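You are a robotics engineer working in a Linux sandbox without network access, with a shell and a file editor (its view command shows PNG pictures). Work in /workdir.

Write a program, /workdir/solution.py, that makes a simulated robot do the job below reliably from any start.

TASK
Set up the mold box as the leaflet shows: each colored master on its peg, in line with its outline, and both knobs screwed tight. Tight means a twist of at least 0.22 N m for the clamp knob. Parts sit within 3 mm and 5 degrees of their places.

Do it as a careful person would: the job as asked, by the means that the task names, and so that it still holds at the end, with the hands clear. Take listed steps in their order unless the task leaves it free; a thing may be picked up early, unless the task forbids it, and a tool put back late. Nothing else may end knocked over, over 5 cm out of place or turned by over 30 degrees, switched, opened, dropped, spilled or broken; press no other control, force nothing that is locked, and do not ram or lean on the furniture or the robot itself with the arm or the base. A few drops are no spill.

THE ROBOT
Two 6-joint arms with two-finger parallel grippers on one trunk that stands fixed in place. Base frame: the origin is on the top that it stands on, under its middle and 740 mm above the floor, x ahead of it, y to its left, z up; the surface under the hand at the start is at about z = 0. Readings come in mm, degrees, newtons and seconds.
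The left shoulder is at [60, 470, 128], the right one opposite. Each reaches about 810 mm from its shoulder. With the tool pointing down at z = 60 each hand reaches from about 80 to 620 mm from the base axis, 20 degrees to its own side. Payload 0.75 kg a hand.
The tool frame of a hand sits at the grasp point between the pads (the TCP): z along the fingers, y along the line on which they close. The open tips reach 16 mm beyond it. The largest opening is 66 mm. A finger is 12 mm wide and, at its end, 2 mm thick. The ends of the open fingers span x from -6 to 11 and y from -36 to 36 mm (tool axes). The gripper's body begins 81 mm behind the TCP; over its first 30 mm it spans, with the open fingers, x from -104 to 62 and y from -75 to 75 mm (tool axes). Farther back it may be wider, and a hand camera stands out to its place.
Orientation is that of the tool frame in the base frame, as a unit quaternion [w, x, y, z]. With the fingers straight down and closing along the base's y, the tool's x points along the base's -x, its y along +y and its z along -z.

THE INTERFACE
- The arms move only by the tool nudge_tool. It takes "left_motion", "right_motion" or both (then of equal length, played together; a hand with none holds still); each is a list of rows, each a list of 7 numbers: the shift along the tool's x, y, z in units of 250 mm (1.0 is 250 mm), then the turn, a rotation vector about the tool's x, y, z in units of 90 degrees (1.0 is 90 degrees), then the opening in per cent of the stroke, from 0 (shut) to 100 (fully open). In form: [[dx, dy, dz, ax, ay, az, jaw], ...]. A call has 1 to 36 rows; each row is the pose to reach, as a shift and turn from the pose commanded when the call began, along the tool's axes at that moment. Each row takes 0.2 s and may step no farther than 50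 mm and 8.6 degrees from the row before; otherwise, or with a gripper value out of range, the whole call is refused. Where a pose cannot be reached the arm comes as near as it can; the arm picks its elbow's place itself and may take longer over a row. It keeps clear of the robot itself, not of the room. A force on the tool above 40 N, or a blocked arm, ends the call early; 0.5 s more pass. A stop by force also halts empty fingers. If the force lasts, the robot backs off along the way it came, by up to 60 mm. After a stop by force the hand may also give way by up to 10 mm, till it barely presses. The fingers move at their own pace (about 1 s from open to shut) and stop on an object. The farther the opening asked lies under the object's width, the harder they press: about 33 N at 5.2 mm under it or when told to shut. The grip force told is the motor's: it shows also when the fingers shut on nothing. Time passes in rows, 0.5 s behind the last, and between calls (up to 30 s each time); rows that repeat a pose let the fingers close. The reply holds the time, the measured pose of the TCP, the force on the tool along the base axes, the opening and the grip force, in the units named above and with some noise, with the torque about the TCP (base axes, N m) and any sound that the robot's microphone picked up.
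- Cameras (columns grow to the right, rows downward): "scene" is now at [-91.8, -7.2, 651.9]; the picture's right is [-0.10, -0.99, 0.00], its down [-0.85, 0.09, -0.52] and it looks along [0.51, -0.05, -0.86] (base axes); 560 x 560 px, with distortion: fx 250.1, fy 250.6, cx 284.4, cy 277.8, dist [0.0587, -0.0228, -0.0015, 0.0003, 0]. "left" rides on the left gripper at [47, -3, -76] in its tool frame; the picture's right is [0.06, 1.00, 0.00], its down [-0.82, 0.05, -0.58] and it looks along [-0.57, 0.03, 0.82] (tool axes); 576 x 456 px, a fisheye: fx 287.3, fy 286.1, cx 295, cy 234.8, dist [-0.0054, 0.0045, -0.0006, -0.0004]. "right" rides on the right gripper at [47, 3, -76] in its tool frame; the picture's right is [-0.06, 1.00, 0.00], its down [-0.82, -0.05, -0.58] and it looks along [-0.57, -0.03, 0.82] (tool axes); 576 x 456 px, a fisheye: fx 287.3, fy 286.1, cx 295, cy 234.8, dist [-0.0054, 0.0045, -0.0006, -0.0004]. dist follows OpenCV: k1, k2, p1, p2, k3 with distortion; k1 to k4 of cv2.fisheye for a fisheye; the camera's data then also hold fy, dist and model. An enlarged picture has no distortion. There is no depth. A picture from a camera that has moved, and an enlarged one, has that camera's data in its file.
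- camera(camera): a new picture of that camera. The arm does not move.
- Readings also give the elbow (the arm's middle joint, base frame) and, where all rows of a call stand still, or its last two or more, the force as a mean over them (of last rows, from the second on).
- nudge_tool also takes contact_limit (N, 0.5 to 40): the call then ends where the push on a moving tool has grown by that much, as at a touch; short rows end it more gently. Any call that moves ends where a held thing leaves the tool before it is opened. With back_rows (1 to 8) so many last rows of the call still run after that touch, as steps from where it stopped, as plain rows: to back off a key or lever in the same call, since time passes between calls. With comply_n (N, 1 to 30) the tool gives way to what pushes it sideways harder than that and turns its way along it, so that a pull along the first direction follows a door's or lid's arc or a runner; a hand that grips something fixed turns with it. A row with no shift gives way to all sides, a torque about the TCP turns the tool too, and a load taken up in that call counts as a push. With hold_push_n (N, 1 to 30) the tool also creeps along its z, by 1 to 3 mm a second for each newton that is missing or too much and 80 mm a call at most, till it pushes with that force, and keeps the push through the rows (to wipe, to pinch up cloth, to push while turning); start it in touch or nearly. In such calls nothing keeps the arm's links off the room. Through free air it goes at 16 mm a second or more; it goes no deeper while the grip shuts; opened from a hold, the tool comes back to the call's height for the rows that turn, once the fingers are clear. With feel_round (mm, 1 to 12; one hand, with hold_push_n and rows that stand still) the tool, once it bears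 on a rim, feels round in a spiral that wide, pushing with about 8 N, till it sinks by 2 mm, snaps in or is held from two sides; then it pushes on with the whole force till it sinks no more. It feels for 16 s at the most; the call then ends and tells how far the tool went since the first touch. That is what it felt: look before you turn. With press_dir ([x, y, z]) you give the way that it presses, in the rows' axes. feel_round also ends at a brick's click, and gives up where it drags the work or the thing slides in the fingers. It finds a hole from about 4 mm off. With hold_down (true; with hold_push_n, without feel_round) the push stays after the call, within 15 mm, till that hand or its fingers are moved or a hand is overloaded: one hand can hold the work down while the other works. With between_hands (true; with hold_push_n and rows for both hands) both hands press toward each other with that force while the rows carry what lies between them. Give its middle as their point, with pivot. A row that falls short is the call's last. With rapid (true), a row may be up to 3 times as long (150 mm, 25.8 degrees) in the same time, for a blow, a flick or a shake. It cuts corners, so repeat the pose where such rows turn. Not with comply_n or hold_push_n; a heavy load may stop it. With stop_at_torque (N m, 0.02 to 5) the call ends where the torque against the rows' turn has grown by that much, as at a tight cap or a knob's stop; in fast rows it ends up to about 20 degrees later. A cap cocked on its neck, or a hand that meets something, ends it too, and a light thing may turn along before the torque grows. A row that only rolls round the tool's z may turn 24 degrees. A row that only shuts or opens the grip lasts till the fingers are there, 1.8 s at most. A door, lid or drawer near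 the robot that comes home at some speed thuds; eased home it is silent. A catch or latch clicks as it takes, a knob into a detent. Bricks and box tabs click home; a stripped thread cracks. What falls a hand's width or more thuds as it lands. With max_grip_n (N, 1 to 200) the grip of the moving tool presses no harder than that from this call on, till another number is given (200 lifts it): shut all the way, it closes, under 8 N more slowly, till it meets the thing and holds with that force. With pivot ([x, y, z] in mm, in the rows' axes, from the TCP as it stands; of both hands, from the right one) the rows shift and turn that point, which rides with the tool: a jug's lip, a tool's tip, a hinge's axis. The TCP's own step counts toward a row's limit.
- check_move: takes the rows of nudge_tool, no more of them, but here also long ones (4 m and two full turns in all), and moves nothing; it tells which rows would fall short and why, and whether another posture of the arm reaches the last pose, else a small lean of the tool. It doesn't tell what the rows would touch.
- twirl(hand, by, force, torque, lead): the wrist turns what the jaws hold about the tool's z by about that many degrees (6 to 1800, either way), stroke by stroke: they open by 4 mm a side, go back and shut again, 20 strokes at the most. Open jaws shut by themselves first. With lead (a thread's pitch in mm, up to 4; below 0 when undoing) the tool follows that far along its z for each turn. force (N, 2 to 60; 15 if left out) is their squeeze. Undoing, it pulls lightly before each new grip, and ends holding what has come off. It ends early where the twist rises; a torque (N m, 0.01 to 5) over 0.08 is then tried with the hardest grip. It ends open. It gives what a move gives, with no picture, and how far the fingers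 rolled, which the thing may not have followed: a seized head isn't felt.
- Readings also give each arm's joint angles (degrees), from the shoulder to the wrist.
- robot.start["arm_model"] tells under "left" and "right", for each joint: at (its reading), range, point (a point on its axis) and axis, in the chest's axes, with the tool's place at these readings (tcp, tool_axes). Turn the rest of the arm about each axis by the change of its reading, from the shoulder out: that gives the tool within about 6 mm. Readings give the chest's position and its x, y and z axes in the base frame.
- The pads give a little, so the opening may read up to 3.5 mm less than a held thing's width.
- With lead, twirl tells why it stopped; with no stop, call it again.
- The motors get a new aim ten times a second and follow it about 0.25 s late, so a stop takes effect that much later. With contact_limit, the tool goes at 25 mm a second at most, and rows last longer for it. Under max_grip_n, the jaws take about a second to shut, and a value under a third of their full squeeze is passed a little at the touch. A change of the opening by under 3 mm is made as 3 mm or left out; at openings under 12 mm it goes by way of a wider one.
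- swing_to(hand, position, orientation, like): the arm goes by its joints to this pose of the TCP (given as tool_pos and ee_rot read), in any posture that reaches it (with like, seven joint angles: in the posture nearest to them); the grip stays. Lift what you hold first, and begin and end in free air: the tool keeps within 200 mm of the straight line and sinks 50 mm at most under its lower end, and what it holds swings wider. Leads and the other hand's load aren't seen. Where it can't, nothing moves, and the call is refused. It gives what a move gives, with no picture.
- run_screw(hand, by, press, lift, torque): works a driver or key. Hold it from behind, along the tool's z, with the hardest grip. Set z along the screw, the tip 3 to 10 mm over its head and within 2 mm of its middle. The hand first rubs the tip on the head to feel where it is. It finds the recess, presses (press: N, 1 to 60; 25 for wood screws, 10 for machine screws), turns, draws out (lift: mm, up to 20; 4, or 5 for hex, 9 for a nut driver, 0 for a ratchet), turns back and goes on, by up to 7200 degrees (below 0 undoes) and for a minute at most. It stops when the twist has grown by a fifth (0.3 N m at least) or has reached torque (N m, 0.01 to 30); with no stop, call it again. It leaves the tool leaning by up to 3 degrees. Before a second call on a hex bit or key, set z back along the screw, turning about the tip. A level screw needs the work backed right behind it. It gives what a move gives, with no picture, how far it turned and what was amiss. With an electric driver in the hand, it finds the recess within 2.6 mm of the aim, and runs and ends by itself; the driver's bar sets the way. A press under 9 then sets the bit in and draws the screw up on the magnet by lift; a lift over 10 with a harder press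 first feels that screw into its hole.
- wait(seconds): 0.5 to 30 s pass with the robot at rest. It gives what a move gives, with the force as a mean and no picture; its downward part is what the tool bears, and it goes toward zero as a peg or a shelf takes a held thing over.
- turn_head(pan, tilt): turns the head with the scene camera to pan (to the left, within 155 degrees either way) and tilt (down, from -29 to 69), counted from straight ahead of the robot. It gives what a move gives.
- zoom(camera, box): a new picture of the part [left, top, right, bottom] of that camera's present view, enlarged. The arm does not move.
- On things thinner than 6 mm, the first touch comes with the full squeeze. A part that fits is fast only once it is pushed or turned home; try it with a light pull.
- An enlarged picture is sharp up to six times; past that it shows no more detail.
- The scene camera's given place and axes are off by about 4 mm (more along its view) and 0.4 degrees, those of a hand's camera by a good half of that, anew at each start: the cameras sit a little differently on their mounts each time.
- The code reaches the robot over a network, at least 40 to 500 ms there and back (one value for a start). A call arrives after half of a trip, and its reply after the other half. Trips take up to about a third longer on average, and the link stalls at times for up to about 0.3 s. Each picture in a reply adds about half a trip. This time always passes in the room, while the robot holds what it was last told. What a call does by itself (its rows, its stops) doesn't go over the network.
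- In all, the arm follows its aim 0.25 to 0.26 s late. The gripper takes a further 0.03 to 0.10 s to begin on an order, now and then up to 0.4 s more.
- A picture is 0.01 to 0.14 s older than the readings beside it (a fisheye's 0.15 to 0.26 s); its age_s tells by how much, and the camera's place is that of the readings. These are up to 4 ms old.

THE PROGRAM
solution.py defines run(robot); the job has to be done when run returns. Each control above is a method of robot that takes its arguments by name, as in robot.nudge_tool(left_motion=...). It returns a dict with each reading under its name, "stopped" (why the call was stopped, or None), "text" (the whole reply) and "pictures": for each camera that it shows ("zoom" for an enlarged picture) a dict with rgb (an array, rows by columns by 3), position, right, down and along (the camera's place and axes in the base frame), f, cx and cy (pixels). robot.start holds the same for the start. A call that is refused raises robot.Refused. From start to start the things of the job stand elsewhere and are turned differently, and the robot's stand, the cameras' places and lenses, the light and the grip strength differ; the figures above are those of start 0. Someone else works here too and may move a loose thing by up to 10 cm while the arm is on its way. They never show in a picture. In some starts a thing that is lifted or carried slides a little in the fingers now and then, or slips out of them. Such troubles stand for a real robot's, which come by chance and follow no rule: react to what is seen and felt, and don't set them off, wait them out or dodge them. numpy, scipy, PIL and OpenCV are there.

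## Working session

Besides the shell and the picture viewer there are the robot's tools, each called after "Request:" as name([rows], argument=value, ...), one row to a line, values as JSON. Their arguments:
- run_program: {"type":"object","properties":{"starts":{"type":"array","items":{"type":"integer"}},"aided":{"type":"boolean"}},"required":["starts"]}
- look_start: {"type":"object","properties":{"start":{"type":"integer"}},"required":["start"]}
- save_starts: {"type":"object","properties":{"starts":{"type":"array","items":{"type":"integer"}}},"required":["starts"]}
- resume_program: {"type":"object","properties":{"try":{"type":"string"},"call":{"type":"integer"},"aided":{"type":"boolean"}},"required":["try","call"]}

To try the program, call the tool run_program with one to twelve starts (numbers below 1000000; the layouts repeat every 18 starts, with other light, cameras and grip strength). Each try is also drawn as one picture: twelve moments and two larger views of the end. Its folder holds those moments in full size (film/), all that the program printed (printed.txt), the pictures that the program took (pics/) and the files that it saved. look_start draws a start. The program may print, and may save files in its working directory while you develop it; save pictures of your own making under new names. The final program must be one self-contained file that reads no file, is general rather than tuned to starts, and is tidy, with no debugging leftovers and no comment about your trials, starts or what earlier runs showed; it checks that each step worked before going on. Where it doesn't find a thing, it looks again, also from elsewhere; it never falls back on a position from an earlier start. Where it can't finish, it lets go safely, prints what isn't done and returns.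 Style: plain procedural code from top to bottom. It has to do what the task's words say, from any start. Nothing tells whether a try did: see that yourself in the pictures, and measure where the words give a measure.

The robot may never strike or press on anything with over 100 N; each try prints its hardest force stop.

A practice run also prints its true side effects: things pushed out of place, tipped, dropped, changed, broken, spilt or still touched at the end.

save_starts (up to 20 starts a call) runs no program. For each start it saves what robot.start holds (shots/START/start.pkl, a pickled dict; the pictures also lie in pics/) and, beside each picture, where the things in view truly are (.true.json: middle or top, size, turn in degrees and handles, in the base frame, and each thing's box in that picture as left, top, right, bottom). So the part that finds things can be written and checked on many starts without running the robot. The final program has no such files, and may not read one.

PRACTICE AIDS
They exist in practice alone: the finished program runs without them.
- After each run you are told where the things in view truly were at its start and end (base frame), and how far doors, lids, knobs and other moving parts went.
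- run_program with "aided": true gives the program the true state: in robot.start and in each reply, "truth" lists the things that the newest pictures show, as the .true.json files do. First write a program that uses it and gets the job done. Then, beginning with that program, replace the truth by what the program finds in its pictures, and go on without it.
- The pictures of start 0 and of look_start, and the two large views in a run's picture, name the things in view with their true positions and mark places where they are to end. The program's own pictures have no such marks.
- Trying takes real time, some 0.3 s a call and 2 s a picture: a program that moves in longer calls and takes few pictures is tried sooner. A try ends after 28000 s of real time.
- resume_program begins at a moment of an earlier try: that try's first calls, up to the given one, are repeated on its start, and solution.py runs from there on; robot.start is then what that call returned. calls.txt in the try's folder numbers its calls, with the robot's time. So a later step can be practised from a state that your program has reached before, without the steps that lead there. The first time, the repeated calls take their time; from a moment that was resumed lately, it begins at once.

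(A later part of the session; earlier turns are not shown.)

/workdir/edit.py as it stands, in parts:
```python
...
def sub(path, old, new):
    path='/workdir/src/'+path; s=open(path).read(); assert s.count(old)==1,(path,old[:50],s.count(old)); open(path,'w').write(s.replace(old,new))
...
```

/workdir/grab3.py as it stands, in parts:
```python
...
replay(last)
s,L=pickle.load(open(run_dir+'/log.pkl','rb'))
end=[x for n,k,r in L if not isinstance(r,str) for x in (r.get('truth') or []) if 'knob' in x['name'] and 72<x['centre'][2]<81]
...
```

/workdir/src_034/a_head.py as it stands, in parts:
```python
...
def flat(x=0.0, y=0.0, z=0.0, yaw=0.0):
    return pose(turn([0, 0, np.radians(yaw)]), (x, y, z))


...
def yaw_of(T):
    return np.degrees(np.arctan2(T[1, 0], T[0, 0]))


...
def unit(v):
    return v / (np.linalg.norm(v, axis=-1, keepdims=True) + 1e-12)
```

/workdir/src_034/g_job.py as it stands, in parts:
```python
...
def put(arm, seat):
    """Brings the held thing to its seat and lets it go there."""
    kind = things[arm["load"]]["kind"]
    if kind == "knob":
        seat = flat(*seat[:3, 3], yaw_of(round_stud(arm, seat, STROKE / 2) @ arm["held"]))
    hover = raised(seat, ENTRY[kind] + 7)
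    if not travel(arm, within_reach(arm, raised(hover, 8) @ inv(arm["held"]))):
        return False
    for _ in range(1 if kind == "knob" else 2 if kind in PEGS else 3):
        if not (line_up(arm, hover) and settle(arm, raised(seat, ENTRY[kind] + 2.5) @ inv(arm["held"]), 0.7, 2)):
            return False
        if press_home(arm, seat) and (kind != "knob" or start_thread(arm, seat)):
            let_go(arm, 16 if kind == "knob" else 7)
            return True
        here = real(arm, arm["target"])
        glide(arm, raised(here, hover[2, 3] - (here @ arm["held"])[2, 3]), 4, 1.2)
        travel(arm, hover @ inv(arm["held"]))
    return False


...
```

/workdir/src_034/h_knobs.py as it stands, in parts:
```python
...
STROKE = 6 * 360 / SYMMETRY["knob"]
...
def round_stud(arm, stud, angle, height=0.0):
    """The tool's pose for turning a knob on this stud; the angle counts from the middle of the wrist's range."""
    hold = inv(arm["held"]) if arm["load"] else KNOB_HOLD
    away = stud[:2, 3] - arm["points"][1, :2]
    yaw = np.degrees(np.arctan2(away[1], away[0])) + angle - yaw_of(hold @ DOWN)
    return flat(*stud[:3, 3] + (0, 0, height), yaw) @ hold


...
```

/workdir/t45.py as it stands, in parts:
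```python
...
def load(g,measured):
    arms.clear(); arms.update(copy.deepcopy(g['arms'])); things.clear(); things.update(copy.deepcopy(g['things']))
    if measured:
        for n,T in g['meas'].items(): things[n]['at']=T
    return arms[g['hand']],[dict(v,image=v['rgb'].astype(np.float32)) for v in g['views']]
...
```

View /workdir/pics/a.png

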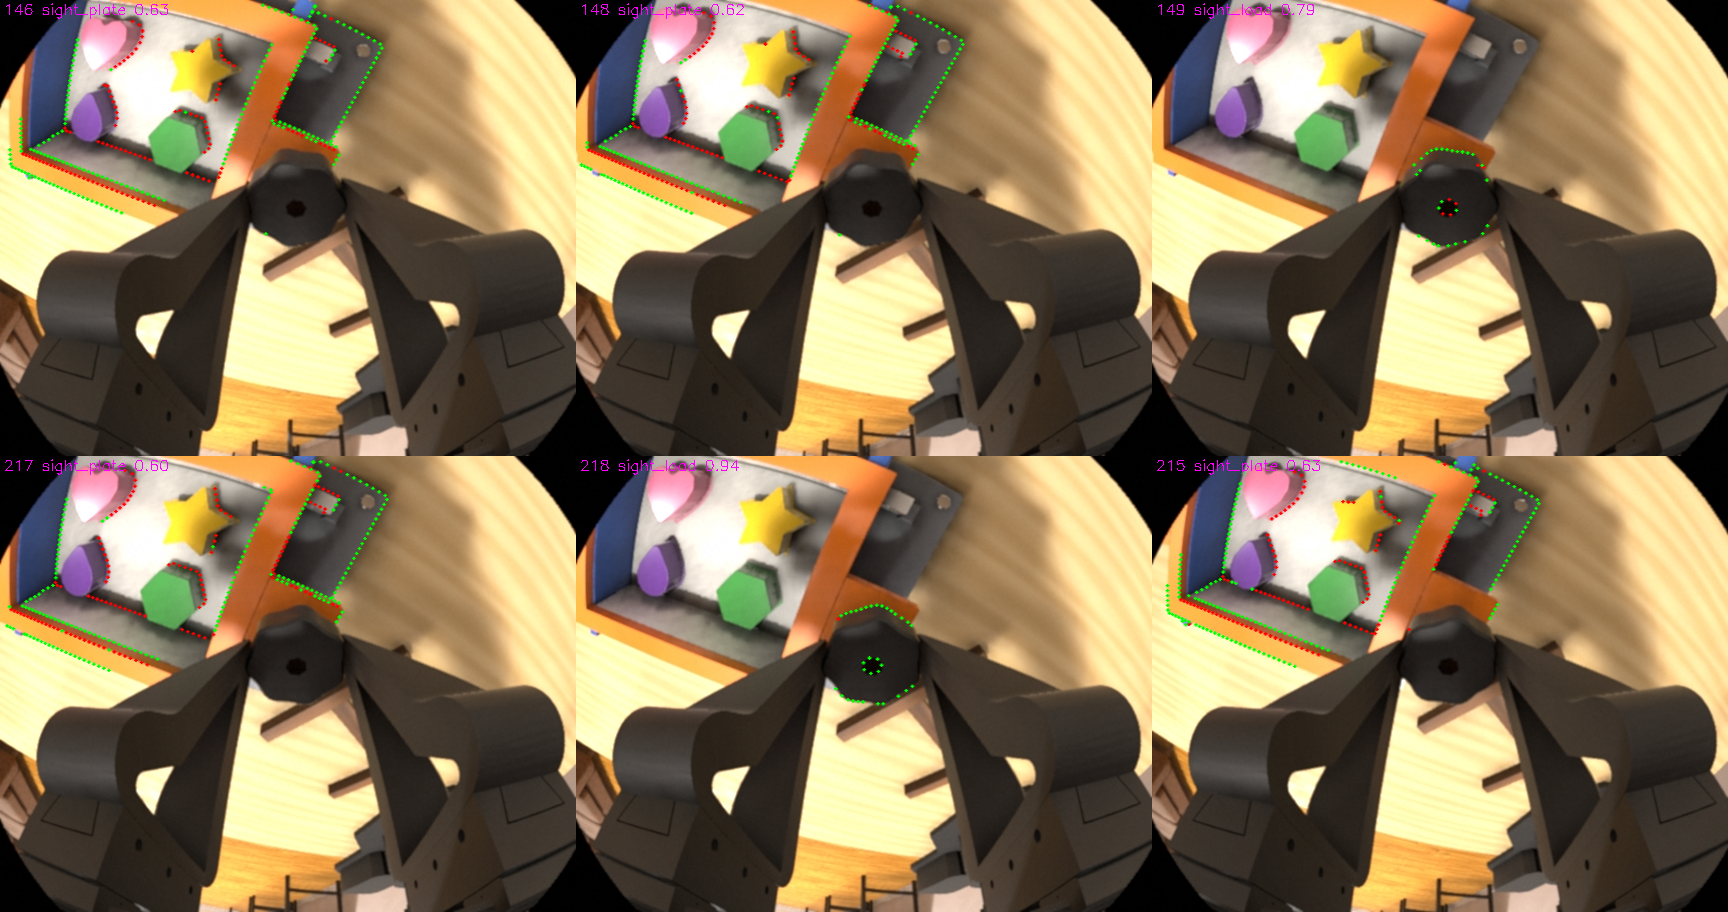

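```bash
cd /workdir && python - <<'E'
import glob,re,numpy as np
for d in sorted(glob.glob('runs/03[0124]_start*')):
    try: T=open(d+'/trace.txt').read().split('\n')
    except: continue
    kind=None
    for l in T:
        if ' pick (' in l: kind=l.split("'")[1]; hand=l.split("'")[3]; hold=re.search(r'array\(\[(.*?)\]',l)[1]; P=[]
        if 'push' in l and kind and 'knob' in kind: P.append(re.search(r'push \d+ \[(.*?)\]',l)[1].split()[:3])
        if 'press_home' in l and 'knob' in kind: print(d[5:],hand,hold.replace(' ',''),' | '.join(' '.join(p) for p in P))
E
```

```text
030_start25 right 0.,-3.,21. -0.6 -0.1 -1.1 | -0.4 -0.1 -1.3
030_start27 left -1.,3.,21. -0.2 0.2 2.9 | -0.3 1.2 -1.7 | -0.3 1.2 -1.8
030_start30 right 0.,-3.,21. 1.9 -1. 1.3 | 2.2 -0.8 -1.1
030_start30 left 0.,-3.,21. 0.6 0. 4.1 | 0.2 0.2 -2.3 | 0.2 0.1 -2.4
031_start20 right 0.,-3.,21. 0.8 -0.2 1.1 | 1.3 -0.1 -1.8 | 1.5 -0. -1.8
031_start20 left 0.,-3.,21. 0. 1.9 -0.5 | 0.1 1.8 -0.6
031_start25 right 0.,-3.,21. -0.9 0.1 -1.6 | -0.9 0.2 -1.9
031_start25 left -1.,3.,21. 0. 0.6 4.3 | -0.4 0. 3.9 | -0.3 0.4 -1.4 | -0.4 0.2 -1.4
031_start27 right 0.,-3.,21. 1. -0.5 3.8 | 1.3 -0.7 2.9 | 1.4 -2. -2.3 | 1.4 -1.8 -2.4
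031_start27 left -1.,3.,21. 0. 1.2 -1. | 0. 1.1 -1.
031_start33 right 0.,-3.,21. -0.7 2. -1.6 | -0.4 2.1 -1.6
031_start33 left 0.,-3.,21. 1.1 -3.7 5.6 | 1. -5.4 4.4 | -0.2 -0.6 0.1 | -0.2 -0.7 0.1
031_start33 left 0.,-3.,21. 1.1 -3.7 5.6 | 1. -5.4 4.4 | -0.2 -0.6 0.1 | -0.2 -0.7 0.1 | -0.3 -0.1 -0.2 | -0.2 -0.1 -0.2
031_start33 left 0.,-3.,21. 1.1 -3.7 5.6 | 1. -5.4 4.4 | -0.2 -0.6 0.1 | -0.2 -0.7 0.1 | -0.3 -0.1 -0.2 | -0.2 -0.1 -0.2 | -0.3 -0.6 0.2 | -0.3 -0.6 0.1
031_start33 left -1.,3.,21. 0.2 0.3 3.8 | -0.9 -0.9 0.8 | -1. -0.6 -0.1
031_start33 left -1.,3.,21. 0.2 0.3 3.8 | -0.9 -0.9 0.8 | -1. -0.6 -0.1 | -0. 1.9 0. | -0.1 1.9 -0.1
031_start33 left -1.,3.,21. 0.2 0.3 3.8 | -0.9 -0.9 0.8 | -1. -0.6 -0.1 | -0. 1.9 0. | -0.1 1.9 -0.1 | -0.1 1.6 0.4 | 0. 1.5 0.3
031_start33 left -1.,3.,21. 0.1 0. 4.7 | -0.9 -0.5 1.9 | -1.1 -0.8 0.6
031_start33 left -1.,3.,21. 0.1 0. 4.7 | -0.9 -0.5 1.9 | -1.1 -0.8 0.6 | 0.2 0.1 2.3 | -0.5 -1. 0.9
031_start33 left -1.,3.,21. 0.1 0. 4.7 | -0.9 -0.5 1.9 | -1.1 -0.8 0.6 | 0.2 0.1 2.3 | -0.5 -1. 0.9 | -0.4 1.9 -2.5 | -0.1 1.9 -2.6
031_start33 left -1.,3.,21. 1.3 -2.9 6. | 1.5 -3.5 5.8 | -0.2 2.1 1.7 | 0.1 2.2 -1.4 | 0.1 2.3 -1.6
032_start33 right 0.,-3.,21. 1.4 1.9 6.4 | 1.6 2.5 6.3 | -2.1 1.3 1.5 | -1.8 2. -0.4
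032_start33 left 0.,-3.,21. 0.6 -1.2 4.3 | -0.6 -1.7 -0.2 | -0.3 -1.6 -0.1
032_start33 left 0.,-3.,21. 0.6 -1.2 4.3 | -0.6 -1.7 -0.2 | -0.3 -1.6 -0.1 | -0.4 0.7 0.2 | -0.3 0.7 0.1
032_start33 left -1.,3.,21. -0.6 0.7 -0.5 | -0.6 0.7 -0.7
032_start44 right 0.,-3.,21. 0.7 0.2 -0.8 | 0.8 0.2 -0.8
032_start44 left 0.,-3.,21. 0.4 0.1 -1.5 | 0.5 -0. -1.6
032_start45 right -1.,3.,21. 0.2 1.2 4.5 | 1.1 1.2 1.4 | 0.9 0.9 0.7
032_start45 right -1.,3.,21. 0.2 1.2 4.5 | 1.1 1.2 1.4 | 0.9 0.9 0.7 | -0.3 0.5 0.8 | -0.4 0.6 0.7
032_start45 left -1.,3.,21. -0.5 -0.2 -0.6 | -0.4 -0.3 -0.8
032_start46 right -1.,3.,21. 0.8 2.6 6.7 | 0.1 -2.1 -0.4 | 0.5 -1.6 -0.4
032_start46 left 0.,-3.,21. -0.1 -0.4 -0.9 | -0.1 -0.4 -1.1
032_start48 right 0.,-3.,21. 1. -0.1 -1.3 | 0.9 -0.2 -1.2
032_start48 left 0.,-3.,21. 0.7 0.5 -1. | 0.7 0.4 -1.2
032_start49 right 0.,-3.,21. 0.3 1.6 -0.5 | 0.4 1.6 -0.5
032_start49 left -1.,3.,21. 0.3 -0.1 3.5 | -0.1 0.4 -1.6 | -0.1 0.4 -1.6
032_start50 right 0.,-3.,21. -1.6 -0.8 -0.7 | -1.5 -0.8 -0.7
032_start50 left -1.,3.,21. -0.8 -0.7 -0.6 | -0.8 -0.7 -0.7
034_start51 right 0.,-3.,21. -1. 0.6 3.8 | -1.6 0.1 -1.2 | -1.6 0.1 -1.2
034_start51 left 0.,-3.,21. 0.3 -0.9 4.1 | -0.1 -1.2 -1.4 | -0.2 -1.2 -1.4
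034_start52 right 0.,-3.,21. -1.4 -0.6 -0.7 | -1.2 -0.4 -0.8
034_start52 left -1.,3.,21. -0.4 -0.1 -0.7 | -0.4 -0.2 -0.7
034_start53 right 0.,-3.,21. 1.9 -0.3 -0.6 | 1.9 -0.3 -0.6
034_start53 left -1.,3.,21. 1.1 0.3 -1.5 | 1.2 0.2 -1.6
034_start54 right 0.,-3.,21. -0.2 1.1 0.1 | -0. 1.4 0.
034_start54 left -1.,3.,21. 0.4 -0.2 4. | -0.5 -0.3 -1.9 | -0.5 -0.4 -2.
034_start55 right -1.,3.,21. 1.8 2.9 5.6 | 3.5 4.4 3.9
034_start55 right 0.,-3.,21. -1.7 0.2 -1. | -1.5 0.2 -1.1
034_start55 left -1.,3.,21. -0.5 0.3 -1. | -0.5 0.3 -1.1
034_start56 right -1.,3.,21. -1.4 0.5 4.4 | -1.5 0.2 -0.4 | -1.5 0.2 -0.4
034_start56 left 0.,-3.,21. 0.6 -0.8 4.6 | -0.3 -0.5 -0.3 | -0.3 -0.5 -0.4
034_start57 right -1.,3.,21. -0.7 -0.6 0.2 | -0.7 -0.5 0.1
034_start57 left -1.,3.,21. -0.5 -0.5 -1.3 | -0.4 -0.6 -1.4
034_start58 right 0.,-3.,21. -1.7 0.7 -0.4 | -1.5 0.9 -0.3
034_start58 left -1.,3.,21. -0.3 -0.9 4.9 | -0. -1.5 3.7 | -0.6 -0.7 0.1 | -0.3 -0.7 -0.1
034_start65 right -1.,3.,21. -0.1 0.5 0.3 | -0.5 0.1 -2.4 | -0.3 0.2 -2.4
034_start65 right 0.,-3.,21. 1.9 1.7 4.9 | 1.9 2. 4.9 | -1. -0.4 2.9 | -1.4 -0.9 -2.1 | -1.4 -0.9 -2.
```

```bash
cd /workdir && python - <<'E'
from edit import *
sub('g_job.py', '''        seat = flat(*seat[:3, 3], yaw_of(round_stud(arm, seat, STROKE / 2) @ arm["held"]))
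''', '''        # a push makes the soft arm creep outward, so the aim is a little inward
        inward = flat(*0.5 * unit(arm["points"][1, :2] - seat[:2, 3]))
        seat = inward @ flat(*seat[:3, 3], yaw_of(round_stud(arm, seat, STROKE / 2) @ arm["held"]))
''')
import pickle,glob,re,collections
C=collections.Counter()
for d in glob.glob('runs/034*'):
    s,L=pickle.load(open(d+'/log.pkl','rb'))
    for n,k,r in L:
        if isinstance(r,dict):
            for key in r:
                if 'sound' in key or 'hear' in key: C[str(r[key])]+=1
            for m in re.findall(r'[^\n]*(?:crack|thud|click|sound)[^\n]*',r['text']): C[m[:100]]+=1
print(C)
E
./build.sh empty.py; cat src/c_vision.py
```

```text
Counter()

# ---------------------------------------------------------------- pictures and edge fitting

def tone(rgb):
    """Brightness and two hue values on a log scale, so that a shadow changes only the first."""
    return np.log(rgb + 6.0) @ np.array([[0.33, 0.33, 0.33], [0.71, -0.71, 0.0], [0.41, 0.41, -0.82]]).T


def camera_pose(picture):
    axes = np.c_[picture["right"], picture["down"], picture["along"]]
    return pose(Rotation.from_matrix(axes).as_matrix(), picture["position"])


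def make_view(picture, at, cover=()):
    """A picture with its camera's pose; cover lists (body, pose) of what hides things in it alone."""
    return dict(picture, at=at, image=picture["rgb"].astype(np.float32), cover=list(cover))


def project(view, points):
    x, y, z = np.moveaxis(moved(inv(view["at"]), points), -1, 0)
    k = view.get("dist", np.zeros(5))
    if view.get("model") == "fisheye":
        r = np.hypot(x, y) + 1e-9
        a = np.arctan2(r, z)
        s = a * (1 + k[0] * a ** 2 + k[1] * a ** 4 + k[2] * a ** 6 + k[3] * a ** 8) / r
        x, y = x * s, y * s
    else:
        x, y = x / np.maximum(z, 1), y / np.maximum(z, 1)
        r2 = np.minimum(x * x + y * y, 3)
        s = 1 + k[0] * r2 + k[1] * r2 ** 2 + k[4] * r2 ** 3
        x, y = (x * s + 2 * k[2] * x * y + k[3] * (r2 + 2 * x * x),
                y * s + k[2] * (r2 + 2 * y * y) + 2 * k[3] * x * y)
    return np.stack([view["f"] * x + view["cx"], view.get("fy", view["f"]) * y + view["cy"]], -1)


def cast(origin, targets, bodies):
    """For rays through the targets: how far along they first hit a body, the colour expected there, and which body."""
    rays = targets - origin
    reach, which = np.full(len(rays), np.inf), np.full(len(rays), -1)
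    colour = np.tile(np.array(COLOURS["table"], float), (len(rays), 1))
    for number, (body, T) in enumerate(bodies):
        start, ways = moved(inv(T), origin), rays @ T[:3, :3]
        for planes, paint, _ in body["solids"]:
            slope = ways @ planes[:, :3].T
            t = -(planes[:, :3] @ start + planes[:, 3]) / np.where(np.abs(slope) < 1e-9, 1e-9, slope)
            entry = np.where(slope < 0, t, -np.inf)
            enter, leave = entry.max(1), np.where(slope >= 0, t, np.inf).min(1)
            hit = (enter < leave) & (enter > 0) & (enter < reach)
            face = planes[entry[hit].argmax(1), :3]
            light = 0.62 + 0.38 * np.clip(face @ T[2, :3], 0, 1)[:, None]
            gloss = 0.7 * (1 + np.sum(face * unit(ways[hit]), 1))[:, None] ** 3
            colour[hit] = paint * light * (1 - gloss) + gloss * np.array([135, 128, 112])
            reach[hit], which[hit] = enter[hit], number
    return reach, colour, which


def edge_points(view, body, T, others):
    """Points on the body's edges that this view should show, with the colours on their two sides."""
    ends = np.array(body["edges"])
    seen = project(view, moved(T, ends))
    size = np.linalg.norm(seen[:, 1] - seen[:, 0], axis=1)
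    count = np.where(size < 3, 0, np.clip(size // (3 if size.sum() < 700 else 5), 1, 60)).astype(int)
    edge = np.repeat(np.arange(len(ends)), count)
    part = (np.arange(len(edge)) - np.repeat(np.cumsum(count) - count, count) + 0.5) / count[edge]
    way = ends[edge, 1] - ends[edge, 0]
    local = ends[edge, 0] + way * part[:, None]
    point, way, eye = moved(T, local), unit(way @ T[:3, :3].T), view["at"][:3, 3]
    far = np.linalg.norm(point - eye, axis=1)
    aside = unit(np.cross(point - eye, way)) * (far / view["f"])[:, None]
    pixel = project(view, point)
    along = unit(project(view, point + 0.1 * way) - pixel)
    normal = np.c_[-along[:, 1], along[:, 0]]
    aside /= np.sum((project(view, point + aside) - pixel) * normal, axis=1, keepdims=True) + 1e-9
    rows, columns = view["image"].shape[:2]
    keep = (pixel > 4).all(1) & (pixel < (columns - 5, rows - 5)).all(1)
    if view.get("model") == "fisheye":
        keep &= np.hypot(pixel[:, 0] - view["cx"], pixel[:, 1] - view["cy"]) < 0.52 * columns
    rays = np.concatenate([point + aside * k for k in (0, -1.0, -3.2, 1.0, 3.2)])
    reach, colour, which = cast(eye, rays, [(body, T)] + list(others) + view["cover"])
    colour, inner = colour.reshape(5, -1, 3), (which.reshape(5, -1)[1:] == 0).all(0) & body["shiny"]
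    ink = np.array(body["inks"], float)[edge]
    printed = ~np.isnan(ink[:, 0])
    low, high = np.where(printed[:, None], ink, colour[1]), colour[3]
    with np.errstate(invalid="ignore"):
        keep &= (1 - reach[:len(edge)]) * far < 0.4
        keep &= (np.abs(colour[1] - colour[2]).max(1) < 12) & (np.abs(colour[3] - colour[4]).max(1) < 12)
        keep &= np.linalg.norm((tone(high) - tone(low)) * (0.8, 1, 1), axis=1) > 0.12
        keep &= np.abs(high - low).max(1) > 18
    found = dict(edge=edge, part=part, local=local, pixel=pixel, normal=normal, low=low, high=high, printed=printed,
                 inner=inner)
    return {name: values[keep] for name, values in found.items()}


def colours_at(image, pixels):
    pixels = pixels.astype(np.float32)
    return cv2.remap(image, pixels[..., 0], pixels[..., 1], cv2.INTER_LINEAR, borderMode=cv2.BORDER_REPLICATE)


def likeness(points, low, high):
    """0 to 1: how well the colours seen on the two sides (points by trials) match the expected ones."""
    seen_low, seen_high = tone(low), tone(high)
    want_low, want_high = tone(points["low"])[:, None], tone(points["high"])[:, None]
    seen, want = seen_high - seen_low, want_high - want_low
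    weights = np.ones(want.shape)
    weights[..., 0] = 0.8 / (1 + np.sum(want[..., 1:] ** 2, -1) / 0.3 ** 2)
    seen, want = seen * weights, want * weights
    seen[..., 0] *= np.where(points["inner"][:, None] & (seen[..., 0] * want[..., 0] < 0), -1, 1)
    strength = np.clip(np.sum(seen * want, -1) / np.sum(want * want, -1) / 0.4, 0, 1)
    agreement = np.clip(np.sum(unit(seen) * unit(want), -1), 0, 1) ** 2
    off = 0
    for seen, want in ((seen_low, want_low), (seen_high, want_high)):
        colourful = np.linalg.norm(want[..., 1:], axis=-1)
        off = off + np.sum((seen - want)[..., 1:] ** 2, -1) / (0.3 + 0.4 * colourful) ** 2
        off = off + (np.maximum(np.abs(seen[..., 0] - want[..., 0] + 0.3) - 0.8, 0) / 0.3) ** 2
    return strength * agreement * np.exp(-off / 2)


def best_shift(view, points, T, reach, turns):
    """Slides and turns the body in the level plane, up to reach mm; gives the best match and its pose."""
    some = {name: values[::max(1, len(values) // 180)] for name, values in points.items()}
    image = cv2.GaussianBlur(view["image"], (0, 0), 1.3)
    point = moved(T, some["local"])
    middle, side = point.mean(0), 3.5 * some["normal"][:, None]
    step = max(2.8 * np.median(np.linalg.norm(point - view["at"][:3, 3], axis=1)) / view["f"], reach / 18)
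    steps = np.arange(-np.ceil(reach / step), np.ceil(reach / step) + 1) * step
    shifts = np.stack(np.meshgrid(steps, steps, [0]), -1).reshape(-1, 3)
    printed, best = some["printed"][:, None, None], (-1, T)
    for angle in turns:
        spin = flat(*middle, angle) @ flat(*-middle)
        tried = project(view, moved(spin, point)[:, None] + shifts)
        before, on, after = (colours_at(image, tried + side * k) for k in (-1, 0, 1))
        score = likeness(some, np.where(printed, on, before), np.where(printed, (before + after) / 2, after)).mean(0)
        score *= 1 - 0.05 * np.sum(shifts ** 2, 1) / reach ** 2
        if score.max() > best[0]:
            best = (score.max(), flat(*shifts[score.argmax()]) @ spin @ T)
    return best


def find_edges(view, points, reach):
    """Across each expected edge: the places of the edges in the picture, and how like the expected one each is."""
    t = np.arange(-reach - 4, reach + 5.0)
    normal = points["normal"][:, None]
    across = points["pixel"][:, None] + t[:, None] * normal
    along = normal[..., ::-1] * (1, -1)
    profile = sum(colours_at(view["image"], across + along * k) for k in (-1.3, 0, 1.3)) / 3
    sharp, soft = (gaussian_filter1d(profile, s, axis=1, mode="nearest") for s in (0.6, 1.2))
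    printed = points["printed"][:, None, None]

    def by(values, k):
        return np.roll(values, -k, axis=1)

    low = np.where(printed, sharp, by(sharp, -2))
    high = np.where(printed, (by(sharp, -4) + by(sharp, 4)) / 2, by(sharp, 2))
    line = np.sum(((by(soft, -3) + by(soft, 3)) / 2 - soft) * unit(points["high"] - points["low"])[:, None], -1)
    answer = np.where(printed[..., 0], line, np.linalg.norm(by(sharp, 1) - by(sharp, -1), axis=-1))
    before, after = by(answer, -1), by(answer, 1)
    peak = (answer > before) & (answer >= after) & (answer > 2) & (np.abs(t) <= reach)
    place = t + np.clip((after - before) / np.maximum(2 * (2 * answer - before - after), 1e-6), -0.5, 0.5)
    return place, np.where(peak, likeness(points, low, high), 0)


def edge_slopes(view, points, T):
    """How far each point lies across its edge from where it was expected, and how the pose changes that."""
    point = moved(T, points["local"])
    pixel = project(view, point)
    slope = np.stack([np.sum((project(view, point + d) - pixel) * points["normal"], 1) / 0.05
                      for d in np.eye(3) * 0.05], 1)
    return np.sum((pixel - points["pixel"]) * points["normal"], 1), np.c_[slope, np.cross(point - T[:3, 3], slope)]


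def belief(shift, angle, axes=np.eye(4)):
    """Information matrix for a pose known to so many mm and degrees (one value, or one for each of the axes)."""
    both = np.kron(np.eye(2), axes[:3, :3])
    return both @ np.diag(1 / np.r_[np.ones(3) * shift, np.ones(3) * np.radians(angle)] ** 2) @ both.T


def fit(views, body, guess, known, others=(), reach=7, search=0, turns=(0,)):
    """Fits the body's pose to the edges in the views, from a guess with the information matrix known.

    Gives the pose, the share and number of edge points found, the number expected, and the information."""
    T, number, expected, information = guess, 0, 0, known
    if search:
        points = edge_points(views[0], body, T, others)
        if len(points["edge"]) < 12:
            return {"at": T, "share": 0.0, "number": 0, "expected": 0, "known": known}
        T = best_shift(views[0], points, T, search, turns)[1]
    for span, widths in ((reach, np.geomspace(reach / 2, 1.2, 5)), (3, (1.5, 1.0, 0.8, 0.8))):
        seen = [(view, edge_points(view, body, T, others)) for view in views]
        seen = [(view, points, *find_edges(view, points, span)) for view, points in seen if len(points["edge"])]
        for width in widths:
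            information, pull, number, expected = known.copy(), known @ gap(T, guess), 0, 0
            for view, points, place, like in seen:
                off, slopes = edge_slopes(view, points, T)
                miss = place - off[:, None]
                weight = like * np.exp(-(miss / width) ** 2 / 2)
                pick = np.arange(len(off)), weight.argmax(1)
                weighted = slopes.T * weight[pick] / max(width, 1.0) ** 2
                information += weighted @ slopes
                pull += weighted @ miss[pick]
                number += int(np.sum((like[pick] > 0.2) & (np.abs(miss[pick]) < 1.3)))
                expected += len(off)
            T = stepped(T, np.linalg.solve(information, pull))
    return {"at": T, "share": number / max(expected, 1), "number": number, "expected": expected, "known": information}
```

Request:
run_program(starts=[59,60,61,62,63,64,66,67,68])

```text
start 59: the program ran to its end; ended at 1675 s after 620 calls; force stops 0; side effects: none; picture: runs/035_start59/film.png
truly, at the start (base frame, mm): heart master middle [435.0, -411.0, 9.0], turned 16.0 degrees; star master middle [90.0, -140.0, 9.0], turned -146.0 degrees; drop master middle [365.0, -412.0, 9.0], turned -123.0 degrees; hexagon master middle [419.0, -264.0, 9.0], turned 92.0 degrees; long wall middle [312.0, 287.0, 29.0], turned -87.0 degrees; short wall middle [270.0, 285.0, 29.0], turned -87.0 degrees; long wall middle [396.0, 291.0, 29.0], turned -87.0 degrees; short wall middle [354.0, 289.0, 29.0], turned -87.0 degrees; clamp frame middle [278.0, -224.0, 18.0], turned -84.0 degrees; clamp knob middle [210.0, 175.0, 10.0], turned -78.0 degrees; clamp knob middle [446.0, 116.0, 10.0], turned -51.0 degrees; leaflet middle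 [592.0, 35.0, 133.0], turned -91.0 degrees; frame rest middle [278.0, -224.0, 7.0], turned -84.0 degrees; wall rack middle [333.0, 288.0, 9.0], turned -87.0 degrees
truly, at the end (base frame, mm): heart master middle [308.0, 34.0, 27.0], turned -90.0 degrees; star master middle [305.0, -35.0, 27.0], turned 126.0 degrees; drop master middle [261.0, 34.0, 27.0], turned -90.0 degrees; hexagon master middle [260.0, -34.0, 27.0], turned 150.0 degrees; long wall middle [231.0, 0.0, 35.0], turned -90.0 degrees; short wall middle [285.0, 74.0, 35.0], turned 0.0 degrees; long wall middle [340.0, 0.0, 34.0], turned -90.0 degrees; short wall middle [285.0, -75.0, 35.0], turned 0.0 degrees; clamp frame middle [285.0, 1.0, 61.0], turned -90.0 degrees; clamp knob middle [285.0, 102.0, 74.0], turned 73.0 degrees; clamp knob middle [285.0, -102.0, 74.0], turned 42.0 degrees; wall rack middle [324.0, 289.0, 9.0], turned -88.0 degrees; frame rest middle [278.0, -224.0, 7.0], turned -84.0 degrees
The mold box is set up and both knobs are tight.

start 60: the program ran to its end; ended at 1622 s after 576 calls; force stops 0; side effects: none; picture: runs/035_start60/film.png
truly, at the start (base frame, mm): heart master middle [547.0, -447.0, 9.0], turned 59.0 degrees; star master middle [359.0, 117.0, 9.0], turned -35.0 degrees; drop master middle [141.0, -211.0, 9.0], turned 68.0 degrees; hexagon master middle [447.0, -244.0, 9.0], turned 147.0 degrees; long wall middle [169.0, 235.0, 29.0], turned -72.0 degrees; short wall middle [129.0, 222.0, 29.0], turned -72.0 degrees; long wall middle [249.0, 262.0, 29.0], turned -72.0 degrees; short wall middle [209.0, 249.0, 29.0], turned -72.0 degrees; clamp frame middle [331.0, -387.0, 18.0], turned -96.0 degrees; clamp knob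 middle [443.0, -47.0, 10.0], turned 118.0 degrees; clamp knob middle [179.0, -36.0, 10.0], turned -58.0 degrees; frame rest middle [331.0, -387.0, 7.0], turned -96.0 degrees; leaflet middle [609.0, -85.0, 133.0], turned -92.0 degrees; wall rack middle [189.0, 242.0, 9.0], turned -72.0 degrees
truly, at the end (base frame, mm): heart master middle [308.0, -16.0, 27.0], turned -90.0 degrees; star master middle [308.0, -82.0, 27.0], turned -18.0 degrees; drop master middle [261.0, -16.0, 27.0], turned -90.0 degrees; hexagon master middle [260.0, -84.0, 27.0], turned 150.0 degrees; long wall middle [231.0, -50.0, 34.0], turned -90.0 degrees; short wall middle [285.0, 24.0, 34.0], turned 0.0 degrees; long wall middle [340.0, -50.0, 34.0], turned -90.0 degrees; short wall middle [285.0, -125.0, 34.0], turned -180.0 degrees; clamp frame middle [285.0, -50.0, 61.0], turned -90.0 degrees; clamp knob middle [285.0, -152.0, 74.0], turned 149.0 degrees; clamp knob middle [285.0, 52.0, 74.0], turned -15.0 degrees; frame rest middle [331.0, -387.0, 7.0], turned -96.0 degrees; wall rack middle [186.0, 242.0, 9.0], turned -71.0 degrees
The mold box is set up and both knobs are tight.

start 61: the program ran to its end; ended at 1751 s after 640 calls; force stops 0; side effects: none; picture: runs/035_start61/film.png
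truly, at the start (base frame, mm): heart master middle [377.0, -383.0, 9.0], turned 53.0 degrees; star master middle [117.0, 4.0, 9.0], turned 70.0 degrees; drop master middle [542.0, -390.0, 9.0], turned -68.0 degrees; hexagon master middle [411.0, -130.0, 9.0], turned -54.0 degrees; long wall middle [252.0, 271.0, 29.0], turned -96.0 degrees; short wall middle [211.0, 276.0, 29.0], turned -96.0 degrees; long wall middle [336.0, 262.0, 29.0], turned -96.0 degrees; short wall middle [294.0, 267.0, 29.0], turned -96.0 degrees; clamp frame middle [186.0, -281.0, 18.0], turned -72.0 degrees; clamp knob middle [479.0, 345.0, 10.0], turned 27.0 degrees; clamp knob middle [146.0, 109.0, 10.0], turned 167.0 degrees; frame rest middle [186.0, -281.0, 7.0], turned -72.0 degrees; leaflet middle [571.0, -120.0, 133.0], turned -89.0 degrees; wall rack middle [273.0, 269.0, 9.0], turned -96.0 degrees
truly, at the end (base frame, mm): heart master middle [307.0, -16.0, 27.0], turned -89.0 degrees; star master middle [307.0, -82.0, 27.0], turned -16.0 degrees; drop master middle [261.0, -16.0, 27.0], turned -90.0 degrees; hexagon master middle [260.0, -84.0, 27.0], turned -90.0 degrees; long wall middle [231.0, -50.0, 34.0], turned -90.0 degrees; short wall middle [286.0, 24.0, 34.0], turned 0.0 degrees; long wall middle [340.0, -50.0, 34.0], turned -90.0 degrees; short wall middle [285.0, -124.0, 34.0], turned 180.0 degrees; clamp frame middle [284.0, -50.0, 61.0], turned -90.0 degrees; clamp knob middle [285.0, 52.0, 74.0], turned 81.0 degrees; clamp knob middle [285.0, -152.0, 74.0], turned 166.0 degrees; wall rack middle [273.0, 270.0, 9.0], turned -96.0 degrees; frame rest middle [186.0, -281.0, 7.0], turned -72.0 degrees; leaflet middle [571.0, -120.0, 133.0], turned -89.0 degrees
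The mold box is set up and both knobs are tight.

start 62: the program ran to its end; ended at 1712 s after 607 calls; force stops 0; side effects: none; picture: runs/035_start62/film.png
truly, at the start (base frame, mm): heart master middle [400.0, -177.0, 9.0], turned 77.0 degrees; star master middle [399.0, 97.0, 9.0], turned 109.0 degrees; drop master middle [370.0, -243.0, 9.0], turned -30.0 degrees; hexagon master middle [331.0, -344.0, 9.0], turned -129.0 degrees; long wall middle [371.0, 332.0, 29.0], turned -98.0 degrees; short wall middle [329.0, 338.0, 29.0], turned -98.0 degrees; long wall middle [454.0, 321.0, 29.0], turned -98.0 degrees; short wall middle [413.0, 327.0, 29.0], turned -98.0 degrees; clamp frame middle [170.0, -232.0, 18.0], turned -92.0 degrees; clamp knob middle [43.0, 327.0, 10.0], turned -84.0 degrees; clamp knob middle [468.0, 60.0, 10.0], turned -177.0 degrees; wall rack middle [392.0, 330.0, 9.0], turned -98.0 degrees; leaflet middle [606.0, 167.0, 133.0], turned -89.0 degrees; frame rest middle [170.0, -232.0, 7.0], turned -92.0 degrees
truly, at the end (base frame, mm): heart master middle [307.0, 84.0, 27.0], turned -88.0 degrees; star master middle [306.0, 15.0, 27.0], turned 126.0 degrees; drop master middle [261.0, 84.0, 27.0], turned -90.0 degrees; hexagon master middle [260.0, 16.0, 27.0], turned -150.0 degrees; long wall middle [231.0, 50.0, 34.0], turned -90.0 degrees; short wall middle [285.0, 124.0, 34.0], turned 0.0 degrees; long wall middle [339.0, 50.0, 34.0], turned -90.0 degrees; short wall middle [285.0, -25.0, 34.0], turned 0.0 degrees; clamp frame middle [285.0, 51.0, 61.0], turned -90.0 degrees; clamp knob middle [285.0, 152.0, 74.0], turned 154.0 degrees; clamp knob middle [285.0, -52.0, 74.0], turned -144.0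 degrees; wall rack middle [386.0, 330.0, 9.0], turned -98.0 degrees; frame rest middle [170.0, -232.0, 7.0], turned -92.0 degrees; leaflet middle [606.0, 167.0, 133.0], turned -89.0 degrees
The mold box is set up and both knobs are tight.

start 63: the program ran to its end; ended at 1739 s after 620 calls; force stops 0; side effects: none; picture: runs/035_start63/film.png
truly, at the start (base frame, mm): heart master middle [541.0, -289.0, 9.0], turned -108.0 degrees; star master middle [388.0, -212.0, 9.0], turned 122.0 degrees; drop master middle [383.0, -108.0, 9.0], turned -54.0 degrees; hexagon master middle [256.0, -426.0, 9.0], turned -133.0 degrees; long wall middle [184.0, 263.0, 29.0], turned -91.0 degrees; short wall middle [142.0, 264.0, 29.0], turned -91.0 degrees; long wall middle [268.0, 261.0, 29.0], turned -91.0 degrees; short wall middle [226.0, 262.0, 29.0], turned -91.0 degrees; clamp frame middle [231.0, -235.0, 18.0], turned -102.0 degrees; clamp knob middle [333.0, 423.0, 10.0], turned -119.0 degrees; clamp knob middle [367.0, 257.0, 10.0], turned -36.0 degrees; wall rack middle [205.0, 262.0, 9.0], turned -91.0 degrees; frame rest middle [231.0, -235.0, 7.0], turned -102.0 degrees; leaflet middle [577.0, 45.0, 133.0], turned -91.0 degrees
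truly, at the end (base frame, mm): heart master middle [258.0, 34.0, 27.0], turned -91.0 degrees; star master middle [256.0, -35.0, 27.0], turned 126.0 degrees; drop master middle [210.0, 34.0, 27.0], turned -91.0 degrees; hexagon master middle [210.0, -34.0, 27.0], turned -30.0 degrees; long wall middle [181.0, 0.0, 34.0], turned -90.0 degrees; short wall middle [234.0, 74.0, 34.0], turned 0.0 degrees; long wall middle [289.0, 0.0, 34.0], turned -90.0 degrees; short wall middle [235.0, -74.0, 34.0], turned 0.0 degrees; clamp frame middle [234.0, 0.0, 61.0], turned -90.0 degrees; clamp knob middle [235.0, 102.0, 74.0], turned -68.0 degrees; clamp knob middle [235.0, -102.0, 74.0], turned 77.0 degrees; wall rack middle [206.0, 264.0, 9.0], turned -91.0 degrees; frame rest middle [231.0, -235.0, 7.0], turned -102.0 degrees
The mold box is set up and both knobs are tight.

start 64: the program ran to its end; ended at 1799 s after 610 calls; force stops 0; side effects: none; picture: runs/035_start64/film.png
truly, at the start (base frame, mm): heart master middle [511.0, -404.0, 9.0], turned 154.0 degrees; star master middle [474.0, -273.0, 9.0], turned 122.0 degrees; drop master middle [122.0, 52.0, 9.0], turned 94.0 degrees; hexagon master middle [142.0, -192.0, 9.0], turned -66.0 degrees; long wall middle [309.0, 256.0, 29.0], turned -74.0 degrees; short wall middle [269.0, 244.0, 29.0], turned -74.0 degrees; long wall middle [390.0, 279.0, 29.0], turned -74.0 degrees; short wall middle [349.0, 268.0, 29.0], turned -74.0 degrees; clamp frame middle [342.0, -243.0, 18.0], turned -97.0 degrees; clamp knob middle [170.0, 260.0, 10.0], turned 178.0 degrees; clamp knob middle [387.0, 79.0, 10.0], turned -30.0 degrees; wall rack middle [329.0, 262.0, 9.0], turned -74.0 degrees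; frame rest middle [342.0, -243.0, 7.0], turned -97.0 degrees; leaflet middle [585.0, 27.0, 133.0], turned -76.0 degrees
truly, at the end (base frame, mm): heart master middle [307.0, 34.0, 27.0], turned -92.0 degrees; star master middle [306.0, -35.0, 27.0], turned 126.0 degrees; drop master middle [261.0, 34.0, 27.0], turned -90.0 degrees; hexagon master middle [260.0, -34.0, 27.0], turned -30.0 degrees; long wall middle [231.0, 0.0, 34.0], turned -90.0 degrees; short wall middle [285.0, 74.0, 34.0], turned 0.0 degrees; long wall middle [339.0, 0.0, 34.0], turned -90.0 degrees; short wall middle [285.0, -74.0, 34.0], turned 0.0 degrees; clamp frame middle [284.0, 1.0, 61.0], turned -90.0 degrees; clamp knob middle [285.0, 102.0, 74.0], turned -70.0 degrees; clamp knob middle [285.0, -102.0, 74.0], turned -85.0 degrees; wall rack middle [326.0, 262.0, 9.0], turned -75.0 degrees; frame rest middle [342.0, -243.0, 7.0], turned -97.0 degrees
The mold box is set up and both knobs are tight.

start 66: the program ran to its end; ended at 1982 s after 653 calls; force stops 0; side effects: none; picture: runs/035_start66/film.png
truly, at the start (base frame, mm): heart master middle [507.0, -244.0, 9.0], turned -166.0 degrees; star master middle [430.0, -89.0, 9.0], turned -162.0 degrees; drop master middle [148.0, 37.0, 9.0], turned -66.0 degrees; hexagon master middle [423.0, 48.0, 9.0], turned -69.0 degrees; long wall middle [290.0, 316.0, 29.0], turned -81.0 degrees; short wall middle [248.0, 310.0, 29.0], turned -81.0 degrees; long wall middle [372.0, 330.0, 29.0], turned -81.0 degrees; short wall middle [331.0, 323.0, 29.0], turned -81.0 degrees; clamp frame middle [196.0, -265.0, 18.0], turned -68.0 degrees; clamp knob middle [489.0, 345.0, 10.0], turned 69.0 degrees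; clamp knob middle [144.0, 181.0, 10.0], turned -71.0 degrees; wall rack middle [310.0, 320.0, 9.0], turned -81.0 degrees; frame rest middle [196.0, -265.0, 7.0], turned -68.0 degrees; leaflet middle [631.0, 67.0, 133.0], turned -96.0 degrees
truly, at the end (base frame, mm): heart master middle [307.0, 84.0, 27.0], turned -90.0 degrees; star master middle [308.0, 14.0, 27.0], turned -162.0 degrees; drop master middle [261.0, 84.0, 27.0], turned -88.0 degrees; hexagon master middle [260.0, 16.0, 27.0], turned -30.0 degrees; long wall middle [231.0, 50.0, 35.0], turned -90.0 degrees; short wall middle [285.0, 124.0, 35.0], turned 0.0 degrees; long wall middle [339.0, 50.0, 34.0], turned -90.0 degrees; short wall middle [285.0, -24.0, 35.0], turned 0.0 degrees; clamp frame middle [285.0, 51.0, 61.0], turned -90.0 degrees; clamp knob middle [285.0, 152.0, 74.0], turned 120.0 degrees; clamp knob middle [285.0, -52.0, 74.0], turned 123.0 degrees; wall rack middle [307.0, 320.0, 9.0], turned -81.0 degrees; frame rest middle [200.0, -263.0, 7.0], turned -68.0 degrees
The mold box is set up and both knobs are tight.

start 67: the program ran to its end; ended at 1501 s after 485 calls; force stops 0; side effects: none; picture: runs/035_start67/film.png
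truly, at the start (base frame, mm): heart master middle [380.0, -276.0, 9.0], turned -162.0 degrees; star master middle [441.0, 235.0, 9.0], turned 94.0 degrees; drop master middle [413.0, -57.0, 9.0], turned 92.0 degrees; hexagon master middle [523.0, -210.0, 9.0], turned -64.0 degrees; long wall middle [230.0, 320.0, 29.0], turned -102.0 degrees; short wall middle [189.0, 329.0, 29.0], turned -102.0 degrees; long wall middle [312.0, 302.0, 29.0], turned -102.0 degrees; short wall middle [271.0, 311.0, 29.0], turned -102.0 degrees; clamp frame middle [178.0, -216.0, 18.0], turned -68.0 degrees; clamp knob middle [421.0, 17.0, 10.0], turned -96.0 degrees; clamp knob middle [550.0, 379.0, 10.0], turned -136.0 degrees; frame rest middle [178.0, -216.0, 7.0], turned -68.0 degrees; wall rack middle [250.0, 316.0, 9.0], turned -102.0 degrees; leaflet middle [608.0, 93.0, 133.0], turned -92.0 degrees
truly, at the end (base frame, mm): heart master middle [308.0, 84.0, 27.0], turned -90.0 degrees; star master middle [308.0, 14.0, 27.0], turned -161.0 degrees; drop master middle [261.0, 84.0, 27.0], turned -91.0 degrees; hexagon master middle [260.0, 16.0, 27.0], turned -30.0 degrees; long wall middle [231.0, 50.0, 35.0], turned -90.0 degrees; short wall middle [284.0, 124.0, 35.0], turned 0.0 degrees; long wall middle [339.0, 50.0, 35.0], turned -90.0 degrees; short wall middle [286.0, -25.0, 35.0], turned 0.0 degrees; clamp frame middle [285.0, 51.0, 61.0], turned -90.0 degrees; clamp knob middle [285.0, -52.0, 75.0], turned 99.0 degrees; clamp knob middle [620.0, 384.0, 10.0], turned -136.0 degrees; wall rack middle [251.0, 316.0, 9.0], turned -102.0 degrees; frame rest middle [178.0, -216.0, 7.0], turned -68.0 degrees
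Not done: a knob is not on its stud, and the knobs are not tightened.

start 68: the program ran to its end; ended at 2026 s after 708 calls; force stops 0; side effects: none; picture: runs/035_start68/film.png
truly, at the start (base frame, mm): heart master middle [478.0, -307.0, 9.0], turned -138.0 degrees; star master middle [557.0, -430.0, 9.0], turned 118.0 degrees; drop master middle [160.0, -144.0, 9.0], turned -167.0 degrees; hexagon master middle [422.0, -223.0, 9.0], turned -76.0 degrees; long wall middle [210.0, 268.0, 29.0], turned -108.0 degrees; short wall middle [170.0, 281.0, 29.0], turned -108.0 degrees; long wall middle [290.0, 243.0, 29.0], turned -108.0 degrees; short wall middle [250.0, 255.0, 29.0], turned -108.0 degrees; clamp frame middle [278.0, -330.0, 18.0], turned -69.0 degrees; clamp knob middle [151.0, 138.0, 10.0], turned 11.0 degrees; clamp knob middle [404.0, 323.0, 10.0], turned 140.0 degrees; wall rack middle [230.0, 262.0, 9.0], turned -108.0 degrees; frame rest middle [278.0, -330.0, 7.0], turned -69.0 degrees; leaflet middle [628.0, -16.0, 133.0], turned -88.0 degrees
truly, at the end (base frame, mm): heart master middle [307.0, -16.0, 27.0], turned -87.0 degrees; star master middle [306.0, -85.0, 27.0], turned 126.0 degrees; drop master middle [261.0, -16.0, 27.0], turned -90.0 degrees; hexagon master middle [260.0, -84.0, 27.0], turned -30.0 degrees; long wall middle [230.0, -50.0, 34.0], turned -90.0 degrees; short wall middle [284.0, 24.0, 34.0], turned 0.0 degrees; long wall middle [339.0, -50.0, 34.0], turned -90.0 degrees; short wall middle [285.0, -125.0, 34.0], turned -180.0 degrees; clamp frame middle [284.0, -50.0, 61.0], turned -90.0 degrees; clamp knob middle [285.0, -152.0, 74.0], turned 38.0 degrees; clamp knob middle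 [285.0, 52.0, 74.0], turned -179.0 degrees; frame rest middle [278.0, -330.0, 7.0], turned -69.0 degrees; wall rack middle [229.0, 264.0, 9.0], turned -108.0 degrees
The mold box is set up and both knobs are tight.
```

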